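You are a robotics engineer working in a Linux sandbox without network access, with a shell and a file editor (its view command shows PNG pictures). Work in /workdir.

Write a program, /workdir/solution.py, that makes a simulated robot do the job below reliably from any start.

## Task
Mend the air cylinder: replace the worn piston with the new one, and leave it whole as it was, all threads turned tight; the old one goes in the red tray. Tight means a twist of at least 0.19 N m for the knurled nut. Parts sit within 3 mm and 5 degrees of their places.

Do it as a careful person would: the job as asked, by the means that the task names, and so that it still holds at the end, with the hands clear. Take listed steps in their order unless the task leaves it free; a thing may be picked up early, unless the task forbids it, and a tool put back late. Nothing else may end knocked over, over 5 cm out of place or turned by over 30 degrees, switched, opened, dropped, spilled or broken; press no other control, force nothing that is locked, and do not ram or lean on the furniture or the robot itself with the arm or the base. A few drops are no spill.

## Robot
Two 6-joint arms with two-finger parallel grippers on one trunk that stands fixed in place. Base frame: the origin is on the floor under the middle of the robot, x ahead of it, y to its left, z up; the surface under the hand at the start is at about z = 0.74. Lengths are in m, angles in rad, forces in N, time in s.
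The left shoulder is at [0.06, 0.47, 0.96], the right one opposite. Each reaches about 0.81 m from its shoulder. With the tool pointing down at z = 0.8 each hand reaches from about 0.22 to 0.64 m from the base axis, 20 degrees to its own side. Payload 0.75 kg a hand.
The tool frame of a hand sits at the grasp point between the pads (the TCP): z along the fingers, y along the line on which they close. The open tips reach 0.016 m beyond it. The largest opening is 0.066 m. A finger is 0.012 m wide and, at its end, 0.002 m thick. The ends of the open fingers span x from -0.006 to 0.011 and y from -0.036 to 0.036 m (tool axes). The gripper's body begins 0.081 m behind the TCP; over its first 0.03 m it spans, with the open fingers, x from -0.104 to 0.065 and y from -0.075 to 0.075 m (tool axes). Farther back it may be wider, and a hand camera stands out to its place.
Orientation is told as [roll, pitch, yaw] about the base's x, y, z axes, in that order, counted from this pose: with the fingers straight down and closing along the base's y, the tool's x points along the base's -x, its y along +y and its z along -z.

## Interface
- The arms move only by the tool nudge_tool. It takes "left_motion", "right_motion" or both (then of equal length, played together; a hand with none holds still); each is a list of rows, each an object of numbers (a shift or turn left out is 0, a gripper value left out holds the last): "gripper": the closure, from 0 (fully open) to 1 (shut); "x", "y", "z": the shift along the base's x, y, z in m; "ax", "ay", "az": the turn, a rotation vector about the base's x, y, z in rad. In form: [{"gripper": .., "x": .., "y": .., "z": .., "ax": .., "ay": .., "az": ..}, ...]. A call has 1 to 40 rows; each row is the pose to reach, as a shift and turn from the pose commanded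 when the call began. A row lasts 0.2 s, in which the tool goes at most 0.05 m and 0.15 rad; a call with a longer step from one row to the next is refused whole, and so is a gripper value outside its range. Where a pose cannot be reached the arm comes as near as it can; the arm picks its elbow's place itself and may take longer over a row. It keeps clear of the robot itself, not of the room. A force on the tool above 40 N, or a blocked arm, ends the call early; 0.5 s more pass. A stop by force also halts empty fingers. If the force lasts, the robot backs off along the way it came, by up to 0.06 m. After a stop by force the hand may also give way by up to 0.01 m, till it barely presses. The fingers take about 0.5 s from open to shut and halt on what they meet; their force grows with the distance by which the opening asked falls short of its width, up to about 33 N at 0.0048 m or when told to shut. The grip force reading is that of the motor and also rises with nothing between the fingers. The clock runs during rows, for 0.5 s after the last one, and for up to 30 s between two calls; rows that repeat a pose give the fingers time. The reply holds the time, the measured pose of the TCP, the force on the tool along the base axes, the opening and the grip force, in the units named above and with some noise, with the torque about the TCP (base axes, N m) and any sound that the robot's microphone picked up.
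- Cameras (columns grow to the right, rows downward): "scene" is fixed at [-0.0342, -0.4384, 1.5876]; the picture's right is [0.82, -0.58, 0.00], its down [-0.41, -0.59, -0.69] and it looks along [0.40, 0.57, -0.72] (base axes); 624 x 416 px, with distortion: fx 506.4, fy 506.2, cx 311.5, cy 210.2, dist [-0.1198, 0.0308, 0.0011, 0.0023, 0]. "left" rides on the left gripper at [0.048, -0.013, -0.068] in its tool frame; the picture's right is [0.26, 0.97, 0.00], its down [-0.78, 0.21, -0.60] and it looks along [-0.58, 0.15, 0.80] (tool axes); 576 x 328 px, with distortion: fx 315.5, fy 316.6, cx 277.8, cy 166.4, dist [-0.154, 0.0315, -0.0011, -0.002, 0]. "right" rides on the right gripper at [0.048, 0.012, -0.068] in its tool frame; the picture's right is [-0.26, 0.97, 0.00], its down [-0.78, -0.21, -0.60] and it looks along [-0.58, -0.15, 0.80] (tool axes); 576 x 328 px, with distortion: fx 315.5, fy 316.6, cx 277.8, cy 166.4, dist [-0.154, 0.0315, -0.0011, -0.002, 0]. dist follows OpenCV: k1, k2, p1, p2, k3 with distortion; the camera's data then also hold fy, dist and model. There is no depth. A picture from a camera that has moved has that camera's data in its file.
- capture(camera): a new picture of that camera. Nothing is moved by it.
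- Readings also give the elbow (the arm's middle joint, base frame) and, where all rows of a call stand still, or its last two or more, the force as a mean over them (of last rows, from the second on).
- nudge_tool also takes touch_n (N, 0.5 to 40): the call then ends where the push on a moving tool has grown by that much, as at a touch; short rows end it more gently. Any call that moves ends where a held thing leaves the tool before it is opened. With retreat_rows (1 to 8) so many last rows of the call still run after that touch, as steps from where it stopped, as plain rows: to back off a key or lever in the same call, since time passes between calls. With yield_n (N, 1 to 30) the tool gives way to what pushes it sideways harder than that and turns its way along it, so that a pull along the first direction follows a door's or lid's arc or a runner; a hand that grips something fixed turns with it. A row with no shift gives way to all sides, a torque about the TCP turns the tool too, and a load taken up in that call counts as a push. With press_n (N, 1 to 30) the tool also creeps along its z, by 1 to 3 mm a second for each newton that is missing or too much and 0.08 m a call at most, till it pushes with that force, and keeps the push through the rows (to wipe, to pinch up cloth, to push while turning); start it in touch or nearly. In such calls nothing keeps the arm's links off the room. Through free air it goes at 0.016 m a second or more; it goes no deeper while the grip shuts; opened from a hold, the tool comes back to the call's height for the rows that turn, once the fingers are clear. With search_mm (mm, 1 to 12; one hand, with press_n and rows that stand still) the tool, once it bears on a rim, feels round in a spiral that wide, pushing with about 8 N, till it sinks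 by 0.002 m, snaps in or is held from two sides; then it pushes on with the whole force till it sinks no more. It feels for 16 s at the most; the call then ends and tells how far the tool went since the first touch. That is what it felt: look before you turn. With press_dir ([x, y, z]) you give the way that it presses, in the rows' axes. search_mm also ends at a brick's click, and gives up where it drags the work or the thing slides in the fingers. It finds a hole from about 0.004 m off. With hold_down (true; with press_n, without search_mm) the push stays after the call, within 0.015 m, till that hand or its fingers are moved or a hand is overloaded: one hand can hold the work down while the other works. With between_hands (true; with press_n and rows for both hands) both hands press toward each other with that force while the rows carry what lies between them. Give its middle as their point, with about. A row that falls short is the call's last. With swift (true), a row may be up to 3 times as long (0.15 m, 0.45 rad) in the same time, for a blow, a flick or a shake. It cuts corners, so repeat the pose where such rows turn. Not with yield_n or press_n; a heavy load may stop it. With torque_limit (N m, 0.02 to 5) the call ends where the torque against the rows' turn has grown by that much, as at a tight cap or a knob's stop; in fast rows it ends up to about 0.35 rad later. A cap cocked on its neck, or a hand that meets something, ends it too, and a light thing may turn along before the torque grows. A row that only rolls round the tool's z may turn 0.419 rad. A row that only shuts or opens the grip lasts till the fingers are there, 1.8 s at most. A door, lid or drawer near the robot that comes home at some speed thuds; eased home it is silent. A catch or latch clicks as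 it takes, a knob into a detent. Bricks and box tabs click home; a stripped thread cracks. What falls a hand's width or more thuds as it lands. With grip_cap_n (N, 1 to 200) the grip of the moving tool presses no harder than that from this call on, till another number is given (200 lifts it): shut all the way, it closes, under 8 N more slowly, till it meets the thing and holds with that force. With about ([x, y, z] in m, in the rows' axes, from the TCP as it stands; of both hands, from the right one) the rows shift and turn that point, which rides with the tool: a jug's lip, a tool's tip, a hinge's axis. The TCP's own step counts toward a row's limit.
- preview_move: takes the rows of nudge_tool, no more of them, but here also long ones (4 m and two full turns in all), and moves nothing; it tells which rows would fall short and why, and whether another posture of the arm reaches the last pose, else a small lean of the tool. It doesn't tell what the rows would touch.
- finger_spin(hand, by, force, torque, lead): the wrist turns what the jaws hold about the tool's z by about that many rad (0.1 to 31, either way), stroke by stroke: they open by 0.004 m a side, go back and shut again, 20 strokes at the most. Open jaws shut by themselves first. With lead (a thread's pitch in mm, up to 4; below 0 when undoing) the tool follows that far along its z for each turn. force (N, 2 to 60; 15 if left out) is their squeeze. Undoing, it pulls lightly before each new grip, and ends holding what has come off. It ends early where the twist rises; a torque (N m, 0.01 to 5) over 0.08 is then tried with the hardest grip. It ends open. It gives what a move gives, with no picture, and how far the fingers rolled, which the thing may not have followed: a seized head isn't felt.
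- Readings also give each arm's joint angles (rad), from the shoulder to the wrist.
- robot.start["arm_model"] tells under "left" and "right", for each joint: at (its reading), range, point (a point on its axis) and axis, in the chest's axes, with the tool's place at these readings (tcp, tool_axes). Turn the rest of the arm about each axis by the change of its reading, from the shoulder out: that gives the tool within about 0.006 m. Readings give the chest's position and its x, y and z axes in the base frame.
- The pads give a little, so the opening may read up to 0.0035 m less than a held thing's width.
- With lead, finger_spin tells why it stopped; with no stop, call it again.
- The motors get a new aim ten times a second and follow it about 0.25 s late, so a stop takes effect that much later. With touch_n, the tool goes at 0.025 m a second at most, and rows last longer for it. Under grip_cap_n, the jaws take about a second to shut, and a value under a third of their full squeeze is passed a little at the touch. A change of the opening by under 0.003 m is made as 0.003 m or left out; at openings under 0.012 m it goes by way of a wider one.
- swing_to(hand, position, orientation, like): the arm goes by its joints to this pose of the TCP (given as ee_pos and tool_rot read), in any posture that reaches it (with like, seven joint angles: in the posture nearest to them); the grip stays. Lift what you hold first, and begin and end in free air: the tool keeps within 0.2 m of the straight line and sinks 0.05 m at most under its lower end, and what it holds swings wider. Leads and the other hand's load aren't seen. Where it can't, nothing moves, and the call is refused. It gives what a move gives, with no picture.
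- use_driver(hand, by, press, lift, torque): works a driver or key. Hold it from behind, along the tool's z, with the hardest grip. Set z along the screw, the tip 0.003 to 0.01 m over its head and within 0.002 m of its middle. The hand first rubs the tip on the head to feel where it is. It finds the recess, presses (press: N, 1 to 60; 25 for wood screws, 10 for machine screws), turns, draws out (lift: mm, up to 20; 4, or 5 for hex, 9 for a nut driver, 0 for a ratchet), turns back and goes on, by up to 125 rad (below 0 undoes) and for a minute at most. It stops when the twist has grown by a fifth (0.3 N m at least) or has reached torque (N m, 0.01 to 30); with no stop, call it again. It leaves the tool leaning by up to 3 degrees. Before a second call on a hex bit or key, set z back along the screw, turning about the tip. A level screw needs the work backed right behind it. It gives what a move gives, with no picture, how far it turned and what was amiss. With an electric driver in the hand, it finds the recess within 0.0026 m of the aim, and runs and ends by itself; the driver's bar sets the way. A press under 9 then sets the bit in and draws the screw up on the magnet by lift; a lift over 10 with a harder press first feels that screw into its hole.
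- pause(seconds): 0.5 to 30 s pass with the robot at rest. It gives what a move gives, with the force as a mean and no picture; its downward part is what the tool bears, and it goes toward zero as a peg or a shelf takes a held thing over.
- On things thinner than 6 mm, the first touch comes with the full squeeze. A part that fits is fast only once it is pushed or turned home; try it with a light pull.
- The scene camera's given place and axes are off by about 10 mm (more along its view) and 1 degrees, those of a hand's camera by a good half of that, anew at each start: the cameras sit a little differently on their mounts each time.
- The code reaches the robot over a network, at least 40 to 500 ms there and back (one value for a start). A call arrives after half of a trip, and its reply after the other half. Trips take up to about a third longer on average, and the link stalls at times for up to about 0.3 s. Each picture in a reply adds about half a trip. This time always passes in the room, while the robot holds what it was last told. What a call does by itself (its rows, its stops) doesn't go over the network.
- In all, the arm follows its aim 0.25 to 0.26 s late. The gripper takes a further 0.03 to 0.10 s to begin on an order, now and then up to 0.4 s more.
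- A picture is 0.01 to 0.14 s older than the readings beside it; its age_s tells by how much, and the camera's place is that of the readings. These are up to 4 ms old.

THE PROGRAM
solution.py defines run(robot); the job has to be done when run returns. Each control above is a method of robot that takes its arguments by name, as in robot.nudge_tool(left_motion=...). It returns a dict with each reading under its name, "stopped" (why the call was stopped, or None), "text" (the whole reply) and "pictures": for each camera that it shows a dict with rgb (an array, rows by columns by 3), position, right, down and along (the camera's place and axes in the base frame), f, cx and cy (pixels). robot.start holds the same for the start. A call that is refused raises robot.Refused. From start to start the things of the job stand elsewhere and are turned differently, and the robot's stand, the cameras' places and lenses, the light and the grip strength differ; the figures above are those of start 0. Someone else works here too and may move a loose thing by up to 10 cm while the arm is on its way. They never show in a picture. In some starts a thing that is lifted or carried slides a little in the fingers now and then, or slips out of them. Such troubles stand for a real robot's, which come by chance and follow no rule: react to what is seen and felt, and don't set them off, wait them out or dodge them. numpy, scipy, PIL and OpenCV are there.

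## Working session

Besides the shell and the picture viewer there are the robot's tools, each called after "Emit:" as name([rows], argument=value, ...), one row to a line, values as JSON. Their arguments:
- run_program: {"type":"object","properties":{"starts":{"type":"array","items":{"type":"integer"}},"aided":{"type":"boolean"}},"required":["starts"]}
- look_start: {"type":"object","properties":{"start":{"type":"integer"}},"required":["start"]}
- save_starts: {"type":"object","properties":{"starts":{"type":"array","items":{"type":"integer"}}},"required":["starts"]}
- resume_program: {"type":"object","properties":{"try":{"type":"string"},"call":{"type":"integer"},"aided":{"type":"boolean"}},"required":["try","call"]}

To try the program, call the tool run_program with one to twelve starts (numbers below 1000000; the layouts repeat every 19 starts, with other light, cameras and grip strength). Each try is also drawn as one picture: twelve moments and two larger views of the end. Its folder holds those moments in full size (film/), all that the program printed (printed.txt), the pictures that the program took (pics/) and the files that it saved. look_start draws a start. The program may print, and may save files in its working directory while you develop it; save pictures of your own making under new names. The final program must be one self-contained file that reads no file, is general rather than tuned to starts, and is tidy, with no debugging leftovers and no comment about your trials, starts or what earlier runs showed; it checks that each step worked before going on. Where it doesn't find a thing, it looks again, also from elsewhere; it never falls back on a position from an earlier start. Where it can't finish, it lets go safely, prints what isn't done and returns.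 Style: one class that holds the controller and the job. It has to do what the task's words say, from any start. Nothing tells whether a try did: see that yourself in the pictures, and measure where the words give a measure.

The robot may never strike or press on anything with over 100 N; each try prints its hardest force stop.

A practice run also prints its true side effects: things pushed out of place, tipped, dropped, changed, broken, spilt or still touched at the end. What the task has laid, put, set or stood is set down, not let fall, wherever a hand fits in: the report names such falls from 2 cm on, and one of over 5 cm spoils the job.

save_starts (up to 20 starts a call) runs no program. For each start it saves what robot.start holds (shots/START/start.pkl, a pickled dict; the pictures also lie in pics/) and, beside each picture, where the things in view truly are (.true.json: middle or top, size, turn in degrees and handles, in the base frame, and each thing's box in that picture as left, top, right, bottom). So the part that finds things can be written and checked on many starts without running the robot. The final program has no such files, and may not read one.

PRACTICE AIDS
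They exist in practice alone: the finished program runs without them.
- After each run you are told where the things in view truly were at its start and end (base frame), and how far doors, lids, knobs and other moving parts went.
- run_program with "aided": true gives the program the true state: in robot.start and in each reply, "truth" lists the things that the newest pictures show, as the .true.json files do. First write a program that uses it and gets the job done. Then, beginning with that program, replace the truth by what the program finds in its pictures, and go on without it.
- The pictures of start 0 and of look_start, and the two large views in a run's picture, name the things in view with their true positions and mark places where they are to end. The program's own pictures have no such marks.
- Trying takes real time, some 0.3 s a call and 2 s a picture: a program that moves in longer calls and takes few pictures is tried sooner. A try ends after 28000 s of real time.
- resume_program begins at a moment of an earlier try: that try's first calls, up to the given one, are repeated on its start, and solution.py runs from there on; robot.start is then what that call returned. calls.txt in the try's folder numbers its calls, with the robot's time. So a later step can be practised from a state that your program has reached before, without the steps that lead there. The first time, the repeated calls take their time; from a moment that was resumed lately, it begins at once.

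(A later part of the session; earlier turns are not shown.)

```bash
cd /workdir && cat runs/012_start0/dev.log | cut -c1-250 | awk 'NR<22 || NR>62'
```

```text
#1 anchored pos 10.1 258.5 227.1 | z -0.012 0.01 q7 0.67 | lag 0 0 0 0 0 0 | F 1.3 -1.6 0.1 Mz -0.02 | open 0.066 0.1
#2 anchored pos 14.2 -80.8 166.7 | z -0.01 -0.014 q7 0.93 | lag 0 0 0 0 1 0 | F 0.3 0.5 0.8 Mz 0.0 | open 0.066 0.0
#5 sight right 0.83 476 1.7 1.0 -2.2 0.3 -10.4 -21.4
#7 sight right 0.83 353 -0.3 -0.9 0.4 1.4 2.9 3.3
#9 sight right 0.84 416 0.8 -1.0 -0.1 -1.2 4.3 -2.5
#11 sight right 0.85 384 -1.0 -0.1 -0.5 -1.0 4.7 1.7
#13 sight right 0.85 69 -0.4 0.5 0.2 -1.6 -1.3 2.8
#14 down pos -0.1 -0.3 0.1 | z 0.09 0.143 q7 0.02 | lag -1 4 -2 2 0 -2 | F 0.2 0.1 0.5 Mz 0.03 | open 0.034 0.0
#16 back pos -0.9 -1.0 -1.4 | z 0.087 0.141 q7 0.69 | lag -1 4 -6 0 2 10 | F -1.6 -2.6 -0.3 Mz 0.01 | open 0.0311 0.1
#17 turned pos -0.8 -1.0 -1.3 | z 0.082 0.144 q7 -0.58 | lag 2 4 -6 -6 1 -115 | F -1.4 2.8 2.4 Mz -1.07 | open 0.0239 32.4
#19 centred pos -2.7 2.4 0.5 | z 0.088 0.15 q7 -0.68 | lag -5 4 -2 -2 5 -4 | F 0.4 1.3 0.9 Mz -0.07 | open 0.0308 0.1
#20 back pos -1.4 0.3 -0.5 | z 0.089 0.144 q7 0.69 | lag -2 3 -3 0 2 11 | F -0.4 -2.1 -0.6 Mz -0.01 | open 0.0311 0.0
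#21 turned pos -0.9 -0.5 -0.2 | z 0.08 0.143 q7 -0.63 | lag 2 2 1 -6 -6 -71 | F -1.2 1.4 6.2 Mz -0.6 | open 0.0244 33.3
#23 back pos -1.4 0.8 0.3 | z 0.086 0.142 q7 0.70 | lag -2 1 5 -1 -6 4 | F -2.3 -3.2 0.6 Mz -0.06 | open 0.0315 0.1
#24 turned pos -0.9 -0.6 -0.8 | z 0.083 0.142 q7 -0.60 | lag 1 2 -1 -4 -4 -96 | F 1.1 3.0 6.1 Mz -0.82 | open 0.0239 33.4
#26 centred pos -3.0 1.9 0.6 | z 0.082 0.148 q7 -0.69 | lag -3 -1 1 -6 -1 0 | F 0.5 2.0 1.9 Mz -0.06 | open 0.0308 0.1
#27 back pos -0.9 0.7 0.1 | z 0.089 0.144 q7 0.70 | lag -1 -1 0 1 1 3 | F 0.5 1.1 0.6 Mz -0.01 | open 0.0308 0.0
#28 turned pos -1.1 0.0 -0.1 | z 0.082 0.145 q7 -0.64 | lag 1 -1 -1 -5 -1 -59 | F 0.3 2.3 -0.4 Mz -0.52 | open 0.0244 33.1
#30 back pos -0.5 1.0 0.5 | z 0.09 0.146 q7 0.70 | lag -1 -1 0 1 3 6 | F 1.4 2.8 0.8 Mz 0.01 | open 0.0315 0.1
#31 turned pos -1.5 0.3 0.5 | z 0.083 0.144 q7 -0.66 | lag 0 0 0 -4 -3 -39 | F -0.7 1.2 0.6 Mz -0.37 | open 0.0239 33.2
#33 back pos -0.6 0.8 0.7 | z 0.089 0.145 q7 0.69 | lag -1 -1 2 1 -1 8 | F 0.0 -0.2 -0.4 Mz 0.0 | open 0.0311 0.1
#95 pull pos -0.6 -0.4 0.8 | z 0.081 0.142 q7 -0.68 | lag 0 -23 -13 -1 18 1 | F 5.0 9.6 -19.5 Mz 0.02 | open 0.0237 32.7
#98 back pos -1.0 -2.1 2.9 | z 0.083 0.141 q7 0.69 | lag 0 -3 -2 0 -2 9 | F -0.5 0.2 0.2 Mz -0.01 | open 0.0308 0.1
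#99 turned pos -0.7 -1.8 2.7 | z 0.082 0.146 q7 -0.68 | lag 2 -2 -4 -2 3 -20 | F 1.8 4.1 0.8 Mz -0.09 | open 0.0242 32.9
#101 back pos 0.1 -3.5 2.3 | z 0.085 0.139 q7 0.70 | lag 3 -1 -7 3 1 6 | F -0.1 -1.2 -1.2 Mz 0.02 | open 0.0311 0.0
#102 turned pos -0.8 -2.4 2.7 | z 0.082 0.144 q7 -0.67 | lag 2 -1 -6 -1 3 -30 | F 2.2 2.7 -0.7 Mz -0.12 | open 0.0242 32.9
#104 back pos -1.1 -1.8 4.2 | z 0.084 0.143 q7 0.69 | lag 0 0 -2 0 -1 9 | F -0.6 0.0 0.3 Mz -0.01 | open 0.0313 0.0
#105 turned pos -1.6 -1.7 4.8 | z 0.083 0.144 q7 -0.69 | lag -1 1 -4 0 -1 -4 | F -0.5 -0.5 0.4 Mz 0.0 | open 0.0232 32.7
#106 pull pos -1.0 -0.9 4.0 | z 0.078 0.134 q7 -0.70 | lag -1 -23 -1 1 -1 4 | F 0.9 1.4 -1.7 Mz -0.04 | open 0.0232 33.0
#109 back pos -1.8 -3.0 4.1 | z 0.083 0.141 q7 0.69 | lag 1 0 -6 0 0 9 | F -0.3 0.3 -0.6 Mz -0.04 | open 0.0313 0.1
#110 turned pos -1.3 -2.8 4.7 | z 0.085 0.141 q7 -0.69 | lag 0 -1 -4 3 0 -8 | F -0.6 -0.5 0.9 Mz -0.09 | open 0.0232 33.1
#112 centred pos 0.3 -0.9 5.2 | z 0.088 0.147 q7 -0.70 | lag 2 7 -6 -1 4 3 | F 0.0 1.2 0.0 Mz -0.05 | open 0.0313 0.0
#113 back pos 0.8 -1.1 7.3 | z 0.09 0.144 q7 0.69 | lag 2 7 0 0 -5 6 | F -1.1 -3.0 -0.1 Mz 0.01 | open 0.0313 0.0
#114 turned pos -2.0 1.1 6.6 | z 0.09 0.148 q7 -0.69 | lag -4 8 -3 1 2 -10 | F -1.2 0.1 7.2 Mz -0.05 | open 0.0237 33.3
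#116 centred pos -0.7 -0.6 3.4 | z 0.089 0.14 q7 -0.69 | lag -2 3 -4 3 1 -3 | F -1.6 -1.8 0.5 Mz -0.01 | open 0.0308 0.2
#117 back pos -0.3 -0.3 3.5 | z 0.092 0.142 q7 0.69 | lag -1 3 -4 3 3 7 | F 0.1 -0.5 -0.9 Mz 0.02 | open 0.0308 0.0
#118 turned pos -1.5 -0.3 3.7 | z 0.086 0.142 q7 -0.70 | lag -2 3 -3 -1 -1 -3 | F -2.0 -1.6 0.1 Mz 0.02 | open 0.0237 32.8
#119 pull pos -1.0 -1.4 4.2 | z 0.08 0.128 q7 -0.70 | lag -1 -23 1 2 -6 2 | F -0.1 0.5 -1.5 Mz -0.02 | open 0.0237 33.1
#122 centred pos -0.5 1.5 5.3 | z 0.091 0.147 q7 -0.70 | lag -2 2 2 2 1 1 | F 0.3 2.1 -0.3 Mz -0.02 | open 0.0306 0.1
#123 back pos -0.2 0.6 5.1 | z 0.09 0.144 q7 0.70 | lag -1 2 3 1 -2 3 | F -0.1 -0.8 0.4 Mz 0.01 | open 0.0306 0.1
#124 turned pos -1.2 0.4 4.7 | z 0.083 0.144 q7 -0.66 | lag 0 2 2 -5 -5 -39 | F -0.8 -1.0 -1.4 Mz -0.24 | open 0.0244 32.5
#126 back pos 0.0 -0.3 5.0 | z 0.089 0.14 q7 0.70 | lag 0 2 4 2 -7 4 | F 0.4 0.7 -0.2 Mz -0.03 | open 0.0313 0.0
#127 turned pos -1.1 0.5 4.5 | z 0.083 0.144 q7 -0.66 | lag 0 1 3 -5 -4 -35 | F 0.1 3.0 0.6 Mz -0.18 | open 0.0244 33.1
#129 back pos -0.3 -1.3 2.9 | z 0.088 0.138 q7 0.69 | lag 0 2 -4 2 -2 7 | F -0.8 -2.8 -0.1 Mz 0.01 | open 0.0313 0.0
#130 turned pos -0.4 -3.9 2.7 | z 0.078 0.13 q7 -0.65 | lag 4 1 -2 -3 -15 -51 | F -2.8 -3.6 2.2 Mz -0.41 | open 0.0239 33.0
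#131 pull pos -0.5 -1.4 4.3 | z 0.075 0.118 q7 -0.64 | lag -1 -22 -1 5 -1 -4 | F 1.0 2.7 -2.5 Mz -0.01 | open 0.0235 32.9
#134 centred pos 0.7 -2.1 4.5 | z 0.086 0.139 q7 -0.64 | lag 2 3 -2 1 -4 0 | F -1.2 -3.9 -0.5 Mz -0.03 | open 0.0315 0.0
#135 back pos 1.7 -1.5 4.8 | z 0.092 0.141 q7 0.70 | lag 2 2 0 4 -1 0 | F -0.5 -1.2 0.0 Mz 0.01 | open 0.0315 0.0
#136 turned pos -1.8 0.9 5.0 | z 0.087 0.145 q7 -0.69 | lag -4 2 0 -1 0 -8 | F -2.2 -1.5 2.8 Mz 0.0 | open 0.0235 32.9
#138 back pos 0.3 -1.0 4.3 | z 0.088 0.142 q7 0.69 | lag 1 2 -2 0 -1 7 | F -0.9 -0.9 0.2 Mz 0.0 | open 0.0315 0.0
#139 turned pos -1.7 0.2 4.5 | z 0.086 0.143 q7 -0.69 | lag -3 2 -2 -2 -1 -7 | F -1.4 -2.3 1.7 Mz 0.0 | open 0.0237 32.8
#141 back pos -0.1 0.4 6.1 | z 0.09 0.144 q7 0.70 | lag -1 2 5 0 -4 2 | F -1.2 -2.9 -0.8 Mz -0.01 | open 0.0308 0.1
#142 turned pos -1.7 1.0 6.3 | z 0.083 0.145 q7 -0.69 | lag -2 1 7 -4 -8 -7 | F -2.5 -3.4 5.4 Mz -0.02 | open 0.0239 32.7
#143 pull pos -1.1 -1.2 4.4 | z 0.078 0.134 q7 -0.69 | lag -1 -21 -2 1 -2 2 | F 1.0 1.2 -2.0 Mz 0.03 | open 0.0239 33.0
#146 centred pos -0.2 0.1 3.8 | z 0.086 0.143 q7 -0.70 | lag 0 0 3 -1 -3 3 | F -1.5 -1.7 0.5 Mz -0.01 | open 0.0308 0.1
#147 back pos -0.1 -0.3 3.8 | z 0.086 0.14 q7 0.69 | lag 0 0 3 -1 -5 8 | F -0.3 -0.1 -0.2 Mz 0.0 | open 0.0308 0.0
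#148 turned pos -1.1 -1.1 2.8 | z 0.079 0.138 q7 -0.66 | lag 1 -1 2 -5 -8 -36 | F -1.7 -2.8 -0.3 Mz -0.26 | open 0.0244 33.3
#150 back pos 1.0 -0.2 3.7 | z 0.088 0.142 q7 0.70 | lag 2 -1 4 0 -2 5 | F -0.2 0.7 0.4 Mz -0.02 | open 0.0313 0.1
#151 turned pos -1.8 1.0 3.6 | z 0.085 0.142 q7 -0.69 | lag -3 -1 4 -1 -4 -8 | F -2.1 -1.4 3.6 Mz -0.03 | open 0.0235 33.0
#153 back pos -0.3 -0.8 1.4 | z 0.087 0.14 q7 0.69 | lag 0 0 -4 1 3 10 | F 2.1 3.7 0.5 Mz -0.01 | open 0.0315 0.0
#154 turned pos -1.4 -0.4 2.1 | z 0.082 0.139 q7 -0.70 | lag -1 -1 -1 -2 -3 -4 | F -1.3 -1.3 -0.3 Mz 0.0 | open 0.0237 33.3
#155 pull pos -0.6 -1.0 5.2 | z 0.077 0.129 q7 -0.70 | lag 0 -23 3 1 -6 1 | F 0.2 0.0 -2.6 Mz 0.0 | open 0.0237 33.1
turned 55.999999999999964
([0.363, 0.028, 0.869], -103.0, 8)
([0.42, -0.13, 0.764], -158.0, 4)
#162 set pos 0.2 -1.4 -0.0 | z 0.124 0.112 q7 0.03 | lag 1 6 -2 6 -4 -9 | F -1.0 -0.8 -0.2 Mz -0.03 | open 0.0237 33.0
([0.42, -0.131, 0.749], -159.0, 0)
#167 sight right 0.82 186 -0.4 -0.2 1.0 -0.2 0.3 0.8
#168 down pos 2.0 -0.0 0.9 | z 0.101 0.137 q7 0.02 | lag 2 1 5 2 -3 1 | F 1.3 1.0 1.5 Mz 0.0 | open 0.0336 0.0
#170 back pos 0.9 -0.4 -0.1 | z 0.099 0.135 q7 2.80 | lag 1 2 1 0 -1 6 | F 0.6 0.3 0.3 Mz -0.02 | open 0.0306 0.0
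#171 turned pos 0.4 -0.6 -1.2 | z 0.098 0.138 q7 -2.80 | lag 1 2 -5 -2 6 -1 | F 0.1 1.2 0.0 Mz -0.06 | open 0.0235 32.7
#173 back pos 0.4 -0.8 -0.7 | z 0.098 0.135 q7 2.79 | lag 1 2 -3 0 2 8 | F 0.7 0.8 0.0 Mz -0.01 | open 0.0315 0.0
#174 turned pos 0.1 -0.8 -1.1 | z 0.096 0.136 q7 -2.79 | lag 1 2 -4 -3 2 -4 | F 0.6 1.4 0.5 Mz -0.02 | open 0.0235 33.1
#176 centred pos -0.3 -1.1 1.3 | z 0.097 0.136 q7 -2.80 | lag 1 0 -4 -2 0 0 | F 0.1 -0.6 -0.1 Mz 0.03 | open 0.0315 0.1
#177 back pos 0.2 0.3 2.8 | z 0.099 0.141 q7 2.80 | lag 1 0 0 -3 1 4 | F -0.4 1.2 -0.8 Mz 0.0 | open 0.0315 0.1
#178 turned pos 0.6 -0.5 2.0 | z 0.102 0.14 q7 -2.79 | lag 1 1 -4 1 6 -11 | F 1.2 1.3 -0.4 Mz 0.0 | open 0.0237 33.3
#180 back pos -0.3 0.2 3.7 | z 0.098 0.139 q7 2.79 | lag 0 1 2 -2 -4 10 | F -0.9 -1.2 -0.1 Mz -0.02 | open 0.0306 0.1
#181 turned pos 0.8 -0.3 3.0 | z 0.102 0.141 q7 -2.79 | lag 1 2 -2 0 3 -5 | F 0.1 0.7 0.1 Mz -0.03 | open 0.0237 33.0
#183 back pos 0.6 -0.2 3.4 | z 0.101 0.141 q7 2.80 | lag 1 2 -1 -1 1 4 | F 0.2 0.6 0.0 Mz -0.04 | open 0.0315 0.0
#184 turned pos 0.6 -0.5 2.7 | z 0.101 0.141 q7 -2.79 | lag 2 2 -3 -1 4 -11 | F 0.4 -0.2 0.1 Mz -0.04 | open 0.0235 32.9
#186 back pos -0.4 -0.9 2.7 | z 0.097 0.138 q7 2.79 | lag 1 2 -2 -3 -2 11 | F -0.5 -0.4 -0.8 Mz 0.0 | open 0.0315 0.0
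#187 turned pos -0.1 -1.0 2.0 | z 0.099 0.139 q7 -2.79 | lag 1 2 -6 -1 3 -12 | F 0.3 0.7 -0.1 Mz -0.03 | open 0.0235 32.6
#188 pull pos -0.5 -0.2 0.4 | z 0.097 0.137 q7 -2.79 | lag 0 -27 -11 0 21 4 | F 6.8 9.5 -17.2 Mz 0.01 | open 0.0235 33.2
#191 back pos -0.3 -1.1 2.7 | z 0.1 0.139 q7 2.80 | lag 0 0 -1 0 0 1 | F -0.1 -0.9 -0.3 Mz -0.01 | open 0.0315 0.0
#192 turned pos -1.6 -1.2 3.4 | z 0.096 0.137 q7 -2.79 | lag -2 1 -1 -1 -6 -4 | F -2.7 0.0 4.9 Mz 0.03 | open 0.0232 32.4
#193 pull pos -1.0 -1.4 6.4 | z 0.094 0.134 q7 -2.80 | lag 0 -15 -10 0 8 4 | F 0.7 0.9 -2.4 Mz 0.03 | open 0.0232 32.9
turned 39.2
([0.361, -0.051, 0.878], 50.0, 13)
([0.361, -0.137, 0.767], -117.0, 6)
#199 set pos -0.1 -0.3 0.0 | z 0.114 0.126 q7 0.02 | lag 0 6 -2 0 0 0 | F -0.4 -1.5 0.8 Mz 0.02 | open 0.0232 32.8
([0.36, -0.137, 0.749], -117.0, 0)
#204 sight right 0.81 214 -0.0 -0.2 -0.4 -1.1 -1.1 1.6
#205 down pos 0.9 1.1 1.2 | z 0.003 0.005 q7 0.02 | lag 0 3 4 0 1 -2 | F 0.8 0.7 0.2 Mz 0.0 | open 0.0343 0.1
#207 back pos 0.2 0.2 -1.0 | z 0.001 0.001 q7 2.80 | lag 0 3 -4 1 6 3 | F 0.1 0.9 -0.1 Mz -0.03 | open 0.0313 0.0
#208 turned pos 0.5 -0.1 0.1 | z -0.001 0.001 q7 -2.79 | lag 1 4 -2 -1 3 -5 | F 0.6 1.1 3.6 Mz -0.05 | open 0.0237 32.8
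#210 back pos -0.0 0.7 0.6 | z 0.0 0.002 q7 2.79 | lag 0 4 0 -1 2 8 | F -0.1 1.3 0.6 Mz -0.01 | open 0.0308 0.1
#211 turned pos 1.0 0.7 1.5 | z 0.001 0.006 q7 -2.79 | lag 1 6 -2 -1 5 -5 | F 1.6 2.6 -0.5 Mz -0.04 | open 0.0235 33.0
#213 back pos 0.4 0.3 1.1 | z 0.003 0.002 q7 2.80 | lag 0 5 -2 2 2 3 | F 0.5 -0.7 0.9 Mz -0.04 | open 0.0315 0.0
#214 turned pos 0.7 -0.0 2.2 | z 0.002 0.005 q7 -2.79 | lag 1 9 -5 0 4 -8 | F 0.4 1.1 -0.6 Mz -0.04 | open 0.0232 33.2
#216 back pos 0.5 -0.2 1.4 | z 0.001 0.003 q7 2.79 | lag 1 8 -5 0 4 7 | F -0.7 -1.8 0.1 Mz 0.05 | open 0.0313 0.2
#217 turned pos 0.4 -0.2 2.4 | z 0.001 0.001 q7 -2.79 | lag 1 7 -1 0 -1 -9 | F -1.9 -3.6 2.6 Mz -0.04 | open 0.0237 32.5
#219 back pos -0.1 -0.2 1.1 | z 0.001 0.002 q7 2.80 | lag 0 7 -6 0 4 5 | F -0.3 -1.2 0.0 Mz 0.01 | open 0.0308 0.2
#220 turned pos 0.3 -0.1 2.2 | z 0.001 0.003 q7 -2.79 | lag 1 9 -5 0 3 -12 | F 0.6 0.8 6.7 Mz -0.01 | open 0.0237 33.2
#222 back pos 0.0 -0.1 0.7 | z 0.0 0.003 q7 2.79 | lag 0 7 -7 -1 6 9 | F -0.2 -1.6 0.2 Mz 0.01 | open 0.0306 0.0
#223 turned pos 0.3 -0.1 1.7 | z 0.001 0.002 q7 -2.79 | lag 0 7 -3 0 1 -10 | F -0.7 -2.5 0.9 Mz -0.05 | open 0.0232 33.1
#224 pull pos -0.8 -0.6 1.3 | z -0.002 -0.004 q7 -2.79 | lag 0 -24 -10 -1 14 4 | F 4.1 8.3 -16.3 Mz -0.02 | open 0.0232 33.1
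#227 back pos 0.2 0.0 2.6 | z 0.001 0.001 q7 2.79 | lag 0 -3 3 -1 -4 7 | F 0.0 -0.9 -0.6 Mz -0.01 | open 0.0313 0.0
#228 turned pos -0.1 -0.1 3.6 | z 0.001 0.003 q7 -2.79 | lag 0 1 0 -1 -2 -5 | F 0.4 0.6 -0.7 Mz 0.0 | open 0.0237 32.9
#229 pull pos 0.3 -0.0 5.2 | z 0.0 0.002 q7 -2.80 | lag 0 -19 -6 0 10 2 | F 1.8 2.7 -1.7 Mz 0.0 | open 0.0237 33.2
#232 back pos 0.5 0.3 4.1 | z 0.003 0.005 q7 2.79 | lag 0 3 1 1 1 10 | F -0.6 1.2 0.1 Mz -0.02 | open 0.0308 0.0
 #233 t=438.7 nudge_tool {} | stopped in row 7 (right hand): the held thing left the tool; the commanded pose is now the measured one
#233 turned pos -19.5 6.3 3.7 | z -0.014 0.0 q7 0.78 | lag 0 0 0 0 0 0 | F 0.8 2.3 0.3 Mz 0.0 | open 0.0 26.2
#234 pull pos -1.2 -2.2 3.5 | z -0.019 -0.013 q7 0.78 | lag 0 -20 -9 0 2 1 | F 0.4 1.1 -0.9 Mz 0.01 | open 0.0 25.8
#237 centred pos -22.7 7.1 4.3 | z -0.013 0.001 q7 0.79 | lag -37 8 -12 -12 2 -8 | F -6.4 -4.6 0.2 Mz -0.08 | open 0.0308 0.1
#238 back pos 1.1 0.1 5.4 | z -0.001 0.008 q7 2.79 | lag 5 7 -6 -3 10 8 | F 0.3 0.1 0.9 Mz 0.02 | open 0.0311 0.0
#239 turned pos 0.7 -0.5 5.3 | z 0.001 0.003 q7 -2.79 | lag 3 6 -5 2 6 -5 | F -1.2 -1.7 -0.1 Mz 0.01 | open 0.0237 32.8
#240 pull pos -0.3 -0.2 5.0 | z 0.002 0.005 q7 -2.79 | lag -1 -13 -17 1 20 1 | F 2.2 3.7 -1.2 Mz 0.0 | open 0.0237 33.3
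#243 back pos 1.4 0.2 6.6 | z 0.004 0.01 q7 2.80 | lag 1 6 -3 0 6 7 | F 0.5 1.0 0.6 Mz -0.05 | open 0.0308 0.0
#244 turned pos 5.8 4.3 8.6 | z 0.016 0.034 q7 -2.79 | lag 4 7 2 1 27 -9 | F 4.5 8.4 -3.4 Mz -0.03 | open 0.0207 33.1
#245 pull pos -0.4 0.3 1.6 | z 0.015 0.034 q7 -2.79 | lag 0 -21 -13 -1 21 1 | F 1.8 5.7 -4.7 Mz -0.01 | open 0.0207 32.7
#248 centred pos 2.0 -1.5 1.9 | z -0.0 -0.002 q7 -2.79 | lag 4 1 -5 0 5 -1 | F -0.2 -0.2 -1.7 Mz -0.03 | open 0.0306 0.1
#249 back pos 1.0 -1.2 2.7 | z -0.001 -0.004 q7 2.80 | lag 2 1 -1 0 0 6 | F -1.4 -1.0 -0.5 Mz -0.01 | open 0.0306 0.0
#250 turned pos -0.1 -0.3 2.6 | z 0.001 0.002 q7 -2.79 | lag -1 4 -8 0 9 -7 | F -1.2 -1.8 4.2 Mz 0.0 | open 0.0237 32.9
#251 pull pos -0.6 -0.9 2.9 | z -0.002 -0.002 q7 -2.79 | lag 0 -19 -13 -1 14 3 | F 0.7 1.9 -2.8 Mz -0.01 | open 0.0237 32.9
#254 back pos 0.1 0.3 4.0 | z 0.001 0.005 q7 2.79 | lag 0 3 3 -2 -1 9 | F 0.3 -0.2 1.0 Mz -0.02 | open 0.0306 0.0
#255 turned pos 0.3 0.2 4.0 | z 0.006 0.009 q7 -2.79 | lag 0 9 -7 1 9 -4 | F -0.7 -1.4 2.9 Mz 0.0 | open 0.0232 33.5
#256 pull pos -0.4 -1.1 3.7 | z 0.004 0.007 q7 -2.79 | lag 0 -16 -16 0 16 -1 | F 1.0 1.7 -3.0 Mz 0.0 | open 0.0232 33.2
#259 back pos 0.9 0.1 4.5 | z 0.007 0.012 q7 2.80 | lag 1 5 -3 -1 3 5 | F -0.3 -1.7 0.1 Mz -0.05 | open 0.0313 0.0
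#260 turned pos 0.6 -0.4 4.5 | z 0.003 0.008 q7 -2.79 | lag 2 3 1 -2 -4 -3 | F -1.0 -2.6 -0.7 Mz 0.0 | open 0.0237 32.4
#261 pull pos -0.8 -0.8 5.2 | z 0.003 0.008 q7 -2.79 | lag -1 -13 -17 0 17 0 | F 0.4 1.9 -1.7 Mz -0.04 | open 0.0237 33.2
#264 back pos 0.6 -0.4 5.0 | z 0.004 0.008 q7 2.79 | lag 0 4 0 0 0 9 | F -1.9 -3.2 0.0 Mz -0.04 | open 0.0308 0.1
 #265 t=508.0 nudge_tool {} | stopped in row 7 (right hand): the held thing left the tool; the commanded pose is now the measured one
#265 turned pos -18.2 7.2 5.1 | z -0.007 0.008 q7 1.14 | lag 0 0 0 0 0 0 | F 1.2 2.3 0.1 Mz -0.04 | open 0.0 25.7
#266 pull pos -1.0 -1.9 2.4 | z -0.012 -0.004 q7 1.15 | lag 0 -22 -9 0 5 -5 | F -0.2 0.8 -1.1 Mz -0.01 | open 0.0 25.9
#269 centred pos -1.5 -0.4 2.4 | z -0.006 -0.007 q7 1.15 | lag -1 -2 3 -2 -6 -5 | F 0.0 0.7 0.1 Mz 0.04 | open 0.0311 0.1
#270 back pos -1.1 -0.9 -0.9 | z -0.006 -0.006 q7 2.80 | lag 0 -2 -8 -3 8 3 | F -0.9 1.1 0.1 Mz 0.01 | open 0.0311 0.0
#271 turned pos -0.6 -1.1 -0.5 | z -0.002 -0.004 q7 -2.78 | lag 0 1 -12 1 12 -17 | F -1.4 -2.5 0.1 Mz -0.01 | open 0.0232 32.7
#272 pull pos -0.1 -0.8 3.5 | z -0.004 -0.007 q7 -2.78 | lag 0 -19 -12 0 14 -3 | F 0.9 2.7 -2.4 Mz 0.0 | open 0.0232 33.6
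#275 centred pos -0.6 -0.6 -1.0 | z -0.001 0.001 q7 -2.77 | lag 0 -4 -15 -1 17 -5 | F 1.6 4.9 -0.9 Mz 0.01 | open 0.0313 0.1
#276 back pos -0.7 0.1 1.0 | z -0.002 0.003 q7 2.80 | lag 0 -3 -10 -4 12 4 | F 2.3 3.9 0.6 Mz -0.02 | open 0.0313 0.1
#277 turned pos 0.1 0.3 3.2 | z 0.003 0.003 q7 -2.79 | lag 0 -2 -5 1 8 -9 | F -0.3 0.3 -0.2 Mz -0.01 | open 0.0235 32.9
#278 pull pos -0.7 -1.5 3.9 | z 0.0 0.001 q7 -2.78 | lag 0 -14 -18 -1 16 -2 | F 1.8 1.4 -1.7 Mz 0.03 | open 0.0235 33.0
#281 back pos 0.1 0.9 4.3 | z 0.003 0.008 q7 2.80 | lag 0 6 -2 -2 4 0 | F -0.7 -0.5 -0.1 Mz -0.02 | open 0.0315 0.0
 #282 t=542.8 nudge_tool {} | stopped in row 7 (right hand): the held thing left the tool; the commanded pose is now the measured one
#282 turned pos -18.6 6.9 4.2 | z -0.01 0.005 q7 1.14 | lag 0 0 0 0 0 0 | F 0.6 1.2 -1.1 Mz -0.02 | open 0.0 23.0
#283 pull pos -1.3 -2.9 4.2 | z -0.015 -0.008 q7 1.14 | lag 0 -16 -14 0 3 -5 | F 0.7 0.3 -0.8 Mz 0.03 | open 0.0 22.4
#286 centred pos -0.0 0.1 1.5 | z -0.002 -0.005 q7 1.14 | lag 0 -4 4 0 -2 -2 | F -0.1 2.5 0.6 Mz 0.0 | open 0.0311 0.1
#287 back pos -0.1 -1.2 -3.1 | z -0.006 -0.005 q7 2.80 | lag 2 -4 -12 -3 14 2 | F 2.3 4.6 -1.3 Mz -0.02 | open 0.0311 0.1
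#288 turned pos -0.3 -0.7 -2.7 | z -0.001 -0.002 q7 -2.79 | lag 0 -2 -16 0 19 -8 | F 1.7 4.0 2.1 Mz 0.0 | open 0.0232 33.4
#289 pull pos -0.4 -0.7 2.4 | z -0.004 -0.006 q7 -2.79 | lag 0 -22 -10 -1 14 -1 | F 0.9 0.7 -2.8 Mz 0.01 | open 0.0232 33.2
#292 centred pos -1.3 -2.3 -2.9 | z -0.005 -0.004 q7 -2.78 | lag 0 -2 -22 -2 17 -3 | F 1.2 0.8 -0.6 Mz 0.03 | open 0.0313 0.1
#293 back pos -0.4 -0.1 2.2 | z -0.002 0.003 q7 2.80 | lag 1 0 -7 -4 9 4 | F 0.7 0.7 -0.5 Mz 0.0 | open 0.0313 0.0
#294 turned pos -0.4 -0.4 2.2 | z 0.001 0.005 q7 -2.79 | lag 0 3 -14 -1 15 -8 | F 0.1 0.0 0.6 Mz 0.02 | open 0.0237 33.5
#295 pull pos 0.1 -0.8 3.1 | z -0.0 0.005 q7 -2.79 | lag 1 -17 -16 -1 19 2 | F 1.6 3.9 -3.8 Mz 0.02 | open 0.0237 33.0
#298 back pos -0.6 -0.8 1.4 | z -0.001 0.011 q7 2.80 | lag 2 7 -12 -4 11 10 | F 1.1 2.6 -0.1 Mz 0.03 | open 0.0306 0.1
#299 turned pos -0.1 -0.6 0.6 | z 0.004 0.012 q7 -2.78 | lag 0 8 -15 0 17 -14 | F -0.4 -1.3 1.3 Mz 0.0 | open 0.0237 33.1
#300 pull pos -0.6 -1.0 2.9 | z 0.003 0.011 q7 -2.78 | lag 0 -16 -19 -1 21 -2 | F 1.2 3.2 -3.2 Mz 0.0 | open 0.0237 33.0
#303 centred pos 0.1 -2.3 4.8 | z 0.001 0.006 q7 -2.78 | lag 2 15 -24 -1 15 1 | F -1.0 -2.1 0.1 Mz 0.03 | open 0.0315 0.1
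#304 back pos 0.2 -0.7 4.5 | z -0.0 0.007 q7 2.80 | lag 2 9 -14 -4 12 4 | F 0.6 1.2 0.8 Mz 0.0 | open 0.0315 0.0
#305 turned pos 0.6 0.0 3.7 | z 0.003 0.007 q7 -2.78 | lag 1 6 -10 0 13 -10 | F 1.1 1.3 -0.1 Mz 0.02 | open 0.0232 33.1
#306 pull pos -0.4 -0.6 3.3 | z 0.003 0.008 q7 -2.78 | lag 0 -16 -18 0 21 -4 | F 1.7 3.5 -2.7 Mz 0.01 | open 0.0232 32.9
#309 back pos 0.3 -0.5 2.5 | z 0.001 0.009 q7 2.80 | lag 1 5 -8 -3 7 3 | F 0.5 1.5 -0.3 Mz -0.01 | open 0.0313 0.1
#310 turned pos 0.3 -0.1 2.6 | z 0.004 0.007 q7 -2.79 | lag -1 3 -4 2 4 -10 | F -0.6 -1.6 -0.5 Mz -0.02 | open 0.0237 33.1
#311 pull pos -0.7 -0.9 2.2 | z 0.002 0.007 q7 -2.79 | lag 0 -16 -21 -2 24 0 | F 0.7 4.5 -3.1 Mz 0.02 | open 0.0237 32.6
#314 back pos -0.4 0.2 2.9 | z 0.002 0.013 q7 2.80 | lag 0 7 -7 -5 7 8 | F -0.2 -0.7 -0.4 Mz 0.0 | open 0.0306 0.0
#315 turned pos -0.2 0.1 2.8 | z 0.009 0.012 q7 -2.78 | lag -2 9 -12 2 12 -12 | F -0.8 0.7 4.1 Mz -0.03 | open 0.0237 32.9
#316 pull pos -0.3 -1.2 3.8 | z 0.008 0.01 q7 -2.78 | lag 0 -16 -16 0 17 1 | F 1.4 4.2 -2.6 Mz 0.03 | open 0.0237 33.1
#319 back pos -0.2 -0.0 3.1 | z 0.012 0.018 q7 2.80 | lag 0 8 -10 0 10 3 | F 0.7 2.5 0.3 Mz 0.0 | open 0.0308 0.2
#320 turned pos -0.1 -0.3 2.6 | z 0.014 0.02 q7 -2.79 | lag 0 11 -17 2 17 -8 | F -1.0 0.2 -1.0 Mz -0.01 | open 0.0232 32.9
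#321 pull pos 0.1 -1.0 3.1 | z 0.014 0.019 q7 -2.79 | lag 1 -16 -17 0 20 0 | F 1.4 5.1 -4.3 Mz -0.03 | open 0.0232 32.4
#324 back pos -0.4 1.1 1.9 | z 0.013 0.029 q7 2.80 | lag 0 4 -5 -5 11 4 | F 1.2 2.5 0.9 Mz 0.01 | open 0.0313 0.0
#325 turned pos 0.9 0.2 2.0 | z 0.019 0.027 q7 -2.78 | lag 1 6 -8 2 14 -11 | F 0.3 0.3 -0.7 Mz 0.0 | open 0.0232 33.3
#326 pull pos -0.1 -0.3 3.2 | z 0.019 0.027 q7 -2.78 | lag 0 -18 -14 0 19 -2 | F 2.9 5.0 -5.1 Mz 0.01 | open 0.0232 32.9
#329 centred pos -0.3 0.3 5.7 | z 0.001 0.008 q7 -2.78 | lag 0 9 -8 -2 8 -2 | F -0.6 -1.2 0.7 Mz 0.01 | open 0.0313 0.1
#330 back pos 0.1 1.3 6.4 | z 0.003 0.009 q7 2.80 | lag 0 6 -1 -2 6 6 | F 0.6 1.1 0.2 Mz 0.03 | open 0.0313 0.1
#331 turned pos 0.9 0.6 6.5 | z 0.006 0.011 q7 -2.78 | lag 1 10 -9 1 12 -11 | F 0.7 1.6 3.4 Mz 0.02 | open 0.0239 32.5
#332 pull pos -0.4 -0.5 3.2 | z 0.008 0.014 q7 -2.78 | lag 0 -14 -22 0 26 -2 | F 2.9 6.0 -4.5 Mz 0.05 | open 0.0239 33.0
#335 back pos 0.6 1.0 6.8 | z 0.005 0.015 q7 2.80 | lag 0 5 -3 -3 5 6 | F -0.4 0.0 0.0 Mz 0.04 | open 0.0308 0.0
#336 turned pos 0.8 0.8 6.8 | z 0.011 0.018 q7 -2.79 | lag -1 10 -13 1 14 -5 | F -0.1 0.5 1.7 Mz 0.0 | open 0.0235 33.3
#337 pull pos -0.1 -0.9 3.9 | z 0.01 0.021 q7 -2.79 | lag 1 -13 -20 -2 23 1 | F 2.9 4.9 -3.1 Mz 0.0 | open 0.0235 33.1
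#340 centred pos 0.5 -1.3 3.6 | z -0.0 0.002 q7 -2.79 | lag 2 7 -11 -1 8 0 | F -1.3 -2.3 -0.8 Mz 0.02 | open 0.0315 0.0
#341 back pos -0.8 0.4 4.8 | z -0.001 0.005 q7 2.80 | lag -1 6 -5 -4 5 8 | F -0.5 1.3 0.2 Mz 0.0 | open 0.0315 0.0
#342 turned pos 0.9 0.0 5.1 | z 0.006 0.008 q7 -2.79 | lag 0 10 -11 3 14 -9 | F 0.8 2.9 1.5 Mz -0.02 | open 0.0232 33.0
#343 pull pos -0.3 -0.1 3.3 | z 0.005 0.01 q7 -2.79 | lag 0 -17 -16 -2 21 0 | F 1.5 3.4 -4.2 Mz 0.03 | open 0.0232 32.6
#346 back pos 0.4 -0.3 3.2 | z 0.007 0.011 q7 2.80 | lag 0 5 -12 -1 12 7 | F 0.3 1.8 -0.4 Mz 0.02 | open 0.0313 0.1
#347 turned pos -0.6 -0.8 3.3 | z 0.008 0.006 q7 -2.78 | lag -3 5 -11 3 7 -11 | F -0.7 -2.2 1.5 Mz 0.0 | open 0.0237 33.2
#348 pull pos -0.8 -1.0 4.1 | z 0.007 0.004 q7 -2.78 | lag 0 -14 -18 0 18 -2 | F 0.8 2.5 -2.3 Mz 0.03 | open 0.0237 32.7
#351 back pos -1.2 -0.9 1.8 | z 0.007 0.007 q7 2.80 | lag 0 3 -7 -2 7 6 | F 1.1 2.5 0.1 Mz -0.02 | open 0.0308 0.0
#352 turned pos -0.7 -1.3 1.7 | z 0.01 0.006 q7 -2.78 | lag 0 4 -8 2 8 -10 | F -1.1 -0.9 -1.3 Mz 0.02 | open 0.0235 33.2
#353 pull pos -0.3 -0.3 3.3 | z 0.011 0.009 q7 -2.78 | lag 0 -15 -19 0 25 -3 | F 0.9 3.4 -3.1 Mz 0.01 | open 0.0235 32.9
#356 centred pos -0.3 -1.3 3.5 | z 0.001 0.003 q7 -2.78 | lag 1 9 -17 -1 12 2 | F 1.1 0.1 -0.1 Mz -0.02 | open 0.0315 0.1
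#357 back pos -0.6 0.5 4.3 | z -0.0 0.005 q7 2.80 | lag 0 4 -5 -3 6 2 | F 0.2 -0.8 -0.8 Mz -0.01 | open 0.0315 0.1
#358 turned pos 0.5 -0.4 4.4 | z 0.006 0.007 q7 -2.78 | lag 0 9 -14 3 14 -11 | F -0.7 0.8 -1.0 Mz 0.01 | open 0.0232 33.3
#359 pull pos -0.3 -0.5 2.7 | z 0.006 0.006 q7 -2.78 | lag 0 -18 -15 0 19 0 | F 2.1 4.9 -3.1 Mz -0.02 | open 0.0232 33.1
#362 centred pos -0.2 -1.7 4.6 | z 0.003 0.002 q7 -2.78 | lag 0 11 -17 1 10 0 | F -1.7 -2.9 -0.9 Mz -0.03 | open 0.0313 0.0
#363 back pos -0.3 0.2 3.8 | z 0.0 0.004 q7 2.80 | lag 0 4 -6 -2 7 7 | F 1.6 1.9 0.0 Mz -0.02 | open 0.0313 0.2
#364 turned pos 0.5 0.3 3.3 | z 0.003 0.005 q7 -2.78 | lag 0 3 -7 1 11 -13 | F 0.6 2.2 1.2 Mz 0.02 | open 0.0239 32.7
#365 pull pos -0.4 -0.8 3.6 | z 0.005 0.008 q7 -2.78 | lag 0 -12 -23 0 26 -3 | F 3.6 5.7 -3.7 Mz 0.01 | open 0.0239 32.8
#368 back pos 0.7 -0.4 0.8 | z 0.001 0.004 q7 2.80 | lag 2 1 -5 -2 5 7 | F 0.5 2.3 -0.4 Mz 0.01 | open 0.0308 0.1
#369 turned pos -0.3 -0.4 0.8 | z 0.006 0.005 q7 -2.79 | lag -2 5 -13 2 12 -10 | F 1.1 2.8 4.7 Mz 0.02 | open 0.0235 32.8
#370 pull pos -0.1 -0.8 5.8 | z 0.007 0.011 q7 -2.78 | lag 1 -9 -22 -1 23 -2 | F 2.8 4.2 -0.5 Mz -0.01 | open 0.0235 33.2
#373 centred pos 0.1 -1.9 1.4 | z -0.003 -0.003 q7 -2.79 | lag 2 3 -11 -1 6 1 | F -1.3 -2.5 -2.0 Mz 0.02 | open 0.0315 0.0
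#374 back pos -0.3 0.4 4.0 | z -0.0 0.001 q7 2.80 | lag -1 2 0 -1 2 5 | F -0.7 -1.7 -0.1 Mz 0.01 | open 0.0315 0.0
#375 turned pos 5.9 5.0 4.8 | z 0.018 0.033 q7 -2.78 | lag 5 5 -3 3 38 -13 | F 6.3 14.1 0.4 Mz -0.04 | open 0.0205 32.7
#376 pull pos -0.2 -0.0 2.1 | z 0.019 0.036 q7 -2.78 | lag 0 -17 -19 0 26 -5 | F 2.9 4.7 -3.7 Mz 0.0 | open 0.0205 33.0
#379 centred pos 1.2 -0.9 4.3 | z 0.003 0.003 q7 -2.77 | lag 2 7 -8 1 8 -6 | F -0.5 0.0 -0.7 Mz 0.0 | open 0.0315 0.1
#380 back pos -0.4 0.1 2.0 | z -0.001 -0.001 q7 2.80 | lag -1 -1 -1 -2 4 3 | F 0.5 3.0 1.4 Mz -0.03 | open 0.0315 0.1
#381 turned pos 0.0 0.2 1.8 | z 0.001 0.001 q7 -2.79 | lag 0 0 -4 0 8 -8 | F 0.2 0.6 0.7 Mz 0.03 | open 0.0232 33.0
#382 pull pos -0.4 -0.8 5.0 | z 0.0 0.001 q7 -2.79 | lag 0 -14 -15 0 15 0 | F 0.5 0.9 -0.8 Mz 0.0 | open 0.0232 33.0
#385 centred pos -0.4 -0.6 1.6 | z -0.002 -0.002 q7 -2.79 | lag 0 1 -5 -1 4 0 | F -0.6 0.0 0.1 Mz -0.01 | open 0.0313 0.2
#386 back pos -1.2 0.4 2.3 | z -0.003 0.0 q7 2.80 | lag -1 1 -3 -3 4 5 | F 1.1 2.2 -0.2 Mz -0.01 | open 0.0313 0.1
#387 turned pos -0.0 -0.1 1.5 | z 0.003 0.002 q7 -2.79 | lag -1 3 -10 2 14 -9 | F 1.1 4.0 3.2 Mz -0.01 | open 0.0237 33.2
#388 pull pos -0.0 -0.5 3.2 | z 0.004 0.003 q7 -2.79 | lag 0 -17 -16 0 20 1 | F 2.4 3.4 -3.5 Mz -0.01 | open 0.0237 33.3
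#391 centred pos -1.1 -3.1 -0.5 | z -0.001 -0.008 q7 -2.79 | lag 0 5 -20 3 10 0 | F 0.2 -0.6 -0.8 Mz 0.01 | open 0.0306 0.1
#392 back pos -0.2 1.3 6.5 | z 0.001 0.005 q7 2.80 | lag -1 4 6 -2 -2 3 | F 0.4 -0.6 0.6 Mz 0.01 | open 0.0306 0.0
#393 turned pos 1.0 0.7 6.3 | z 0.004 0.005 q7 -2.78 | lag 1 5 2 1 1 -12 | F 0.4 2.6 3.1 Mz 0.02 | open 0.0239 33.0
#394 pull pos -0.2 -0.5 4.6 | z 0.005 0.008 q7 -2.78 | lag 0 -13 -19 1 22 -3 | F 2.3 5.4 -2.8 Mz 0.0 | open 0.0239 33.9
#397 back pos 0.6 1.4 5.1 | z 0.002 0.007 q7 2.80 | lag 0 0 1 -3 3 10 | F 0.0 3.1 0.2 Mz -0.01 | open 0.0308 0.2
#398 turned pos 5.7 4.4 7.0 | z 0.017 0.027 q7 -2.78 | lag 4 2 3 3 23 -15 | F 4.8 9.1 -0.1 Mz -0.02 | open 0.0209 32.7
#399 pull pos -0.5 -0.2 1.5 | z 0.014 0.027 q7 -2.78 | lag 0 -20 -16 -2 21 -2 | F 2.5 4.8 -4.2 Mz 0.0 | open 0.0209 32.7
#402 centred pos 2.6 -0.9 3.7 | z -0.001 -0.002 q7 -2.78 | lag 4 0 3 0 -2 0 | F -2.2 -1.8 -0.8 Mz 0.01 | open 0.0308 0.1
#403 back pos -0.4 -0.4 2.3 | z -0.004 -0.002 q7 2.80 | lag 0 0 -2 -4 1 6 | F 1.3 3.7 -0.4 Mz 0.0 | open 0.0308 0.1
#404 turned pos -0.4 -0.1 2.4 | z 0.0 -0.002 q7 -2.79 | lag -2 0 -3 1 3 -3 | F 0.5 -0.2 -0.3 Mz 0.01 | open 0.0237 33.4
#405 pull pos -0.2 -0.8 2.5 | z -0.003 -0.006 q7 -2.79 | lag 1 -21 -11 -1 14 2 | F 2.0 3.0 -3.5 Mz 0.0 | open 0.0237 33.0
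#408 back pos -1.4 0.5 2.9 | z -0.001 0.002 q7 2.80 | lag -1 4 -4 -3 5 5 | F 1.2 1.3 -0.8 Mz -0.03 | open 0.0308 0.0
#409 turned pos 0.6 0.4 2.8 | z 0.005 0.003 q7 -2.78 | lag 0 3 -4 2 8 -10 | F 0.5 1.3 0.8 Mz 0.04 | open 0.0232 33.0
#410 pull pos -0.5 -0.7 2.9 | z 0.005 0.002 q7 -2.79 | lag 0 -16 -18 0 21 2 | F 2.0 3.4 -3.3 Mz -0.04 | open 0.0232 33.2
turned 223.99999999999986
([0.287, 0.026, 0.869], 32.0, 1)
 #415 t=831.8 nudge_tool {} | stopped in row 20 (right hand): the held thing left the tool; the commanded pose is now the measured one
([0.302, -0.136, 0.749], -141.0, 0)
 #417 t=834.2 nudge_tool {} | stopped in row 8 (right hand): the force on the tool passed its limit at 44 N (the readings are from after the stop); the commanded pose is now the measured one
#417 set pos 4.7 5.8 14.2 | z 0.011 0.014 q7 0.02 | lag 0 0 0 0 0 0 | F -0.1 -0.6 3.3 Mz 0.01 | open 0.0 25.8
([0.302, -0.136, 0.749], -141.0, 0)
#422 sight right 0.74 398 0.1 -0.5 0.1 -2.9 -1.7 0.1
#423 down pos 0.7 -1.0 -0.4 | z -0.001 -0.006 q7 0.02 | lag 1 0 3 2 -6 -3 | F 1.9 -0.4 -0.3 Mz -0.01 | open 0.034 0.0
#425 back pos -1.4 -2.1 -5.9 | z -0.004 -0.001 q7 2.80 | lag 0 1 -19 -4 20 9 | F 0.5 1.5 -0.9 Mz 0.01 | open 0.0311 0.1
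#426 turned pos -0.4 -0.8 -4.6 | z 0.007 0.001 q7 -2.78 | lag -3 2 -16 6 22 -11 | F 2.0 1.8 0.2 Mz -0.02 | open 0.0232 32.5
#428 centred pos -1.1 -1.8 -1.7 | z 0.009 0.006 q7 -2.78 | lag -2 5 -23 6 23 -4 | F 1.0 1.5 -0.6 Mz 0.01 | open 0.0313 0.1
#429 back pos -2.5 -1.4 -1.0 | z 0.003 0.007 q7 2.80 | lag -2 6 -22 -2 20 8 | F 0.2 0.9 -0.6 Mz 0.02 | open 0.0313 0.0
#430 turned pos -0.5 -1.1 0.2 | z 0.01 0.007 q7 -2.77 | lag -2 6 -17 5 18 -18 | F 1.2 0.0 3.7 Mz -0.05 | open 0.0235 32.9
#432 back pos -0.7 -0.6 0.4 | z 0.006 0.011 q7 2.80 | lag 0 6 -17 -2 20 9 | F 1.1 2.0 -0.5 Mz -0.02 | open 0.0315 0.0
#433 turned pos 0.1 -0.5 1.3 | z 0.011 0.012 q7 -2.78 | lag -1 8 -17 3 20 -13 | F 1.1 2.3 3.9 Mz -0.03 | open 0.0232 32.8
#435 back pos -1.8 -0.9 1.2 | z 0.004 0.01 q7 2.80 | lag -1 8 -18 -3 17 10 | F 1.1 1.5 -0.9 Mz -0.01 | open 0.0313 0.0
#436 turned pos -0.3 -0.9 2.2 | z 0.012 0.011 q7 -2.78 | lag -2 11 -19 5 19 -15 | F 1.4 2.5 4.7 Mz -0.04 | open 0.0237 33.2
#438 back pos -1.5 -0.3 2.3 | z 0.005 0.013 q7 2.80 | lag -1 10 -18 -3 18 5 | F 1.0 0.4 0.1 Mz -0.02 | open 0.0306 0.1
#439 turned pos -0.1 -0.6 3.1 | z 0.012 0.01 q7 -2.78 | lag -2 10 -14 5 14 -15 | F 0.5 1.2 5.1 Mz -0.03 | open 0.0235 33.4
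#441 back pos -3.0 1.7 2.0 | z 0.008 0.019 q7 2.80 | lag -6 10 -19 -4 25 10 | F 1.6 3.5 0.3 Mz 0.03 | open 0.0315 0.8
#442 turned pos 1.0 0.2 2.6 | z 0.014 0.015 q7 -2.78 | lag 0 9 -14 5 21 -14 | F 1.9 3.2 3.0 Mz -0.03 | open 0.0232 32.8
#443 pull pos -0.4 -0.2 0.2 | z 0.019 0.019 q7 -2.77 | lag -2 -21 -21 4 36 -4 | F 5.7 10.6 -17.5 Mz 0.01 | open 0.0232 33.0
#446 back pos -1.8 -1.6 -0.8 | z 0.015 0.02 q7 2.80 | lag -2 10 -25 -3 23 9 | F 1.9 2.7 -0.6 Mz 0.02 | open 0.0313 0.0
#447 turned pos -0.2 -0.9 0.2 | z 0.016 0.015 q7 -2.78 | lag -2 5 -12 2 11 -12 | F -0.3 -0.1 1.7 Mz -0.03 | open 0.0235 33.1
#448 pull pos -0.4 -0.3 0.2 | z 0.022 0.018 q7 -2.78 | lag -2 -22 -20 4 35 -6 | F 5.6 10.0 -14.7 Mz -0.04 | open 0.0235 33.2
#451 centred pos -3.1 -2.9 3.1 | z 0.005 -0.002 q7 -2.77 | lag -4 12 -23 5 13 -2 | F -1.9 -2.6 0.4 Mz 0.01 | open 0.0315 0.0
#452 back pos -1.3 -1.4 3.7 | z 0.003 0.007 q7 2.80 | lag 0 10 -18 -2 16 11 | F 0.1 -0.2 -0.4 Mz -0.03 | open 0.0315 0.1
#453 turned pos -1.4 -1.2 4.1 | z 0.008 0.003 q7 -2.78 | lag -3 10 -16 5 13 -9 | F 1.0 0.0 1.8 Mz 0.0 | open 0.0235 33.1
#454 pull pos -0.6 -1.9 6.5 | z 0.014 0.006 q7 -2.78 | lag -1 -8 -21 4 22 1 | F 1.7 2.7 -2.5 Mz -0.01 | open 0.0235 33.0
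turned 44.800000000000004
([0.286, -0.053, 0.874], 144.0, 1)
 #458 t=930.4 nudge_tool {} | stopped in row 15 (right hand): the held thing left the tool; the commanded pose is now the measured one
([0.238, -0.131, 0.749], -14.0, 0)
 #460 t=932.7 nudge_tool {} | right hand out of reach, approached as far as the arm can: row 7 (row 7: the arm would meet the robot's body; short by 0.006 m and 0.0 rad)
#460 set pos 2.0 3.2 13.6 | z 0.004 -0.002 q7 0.03 | lag -2 32 17 7 -46 -8 | F -4.9 -8.8 31.0 Mz -0.03 | open 0.0 23.1
([0.238, -0.13, 0.749], -14.0, 0)
STATE s1 at call 463
```

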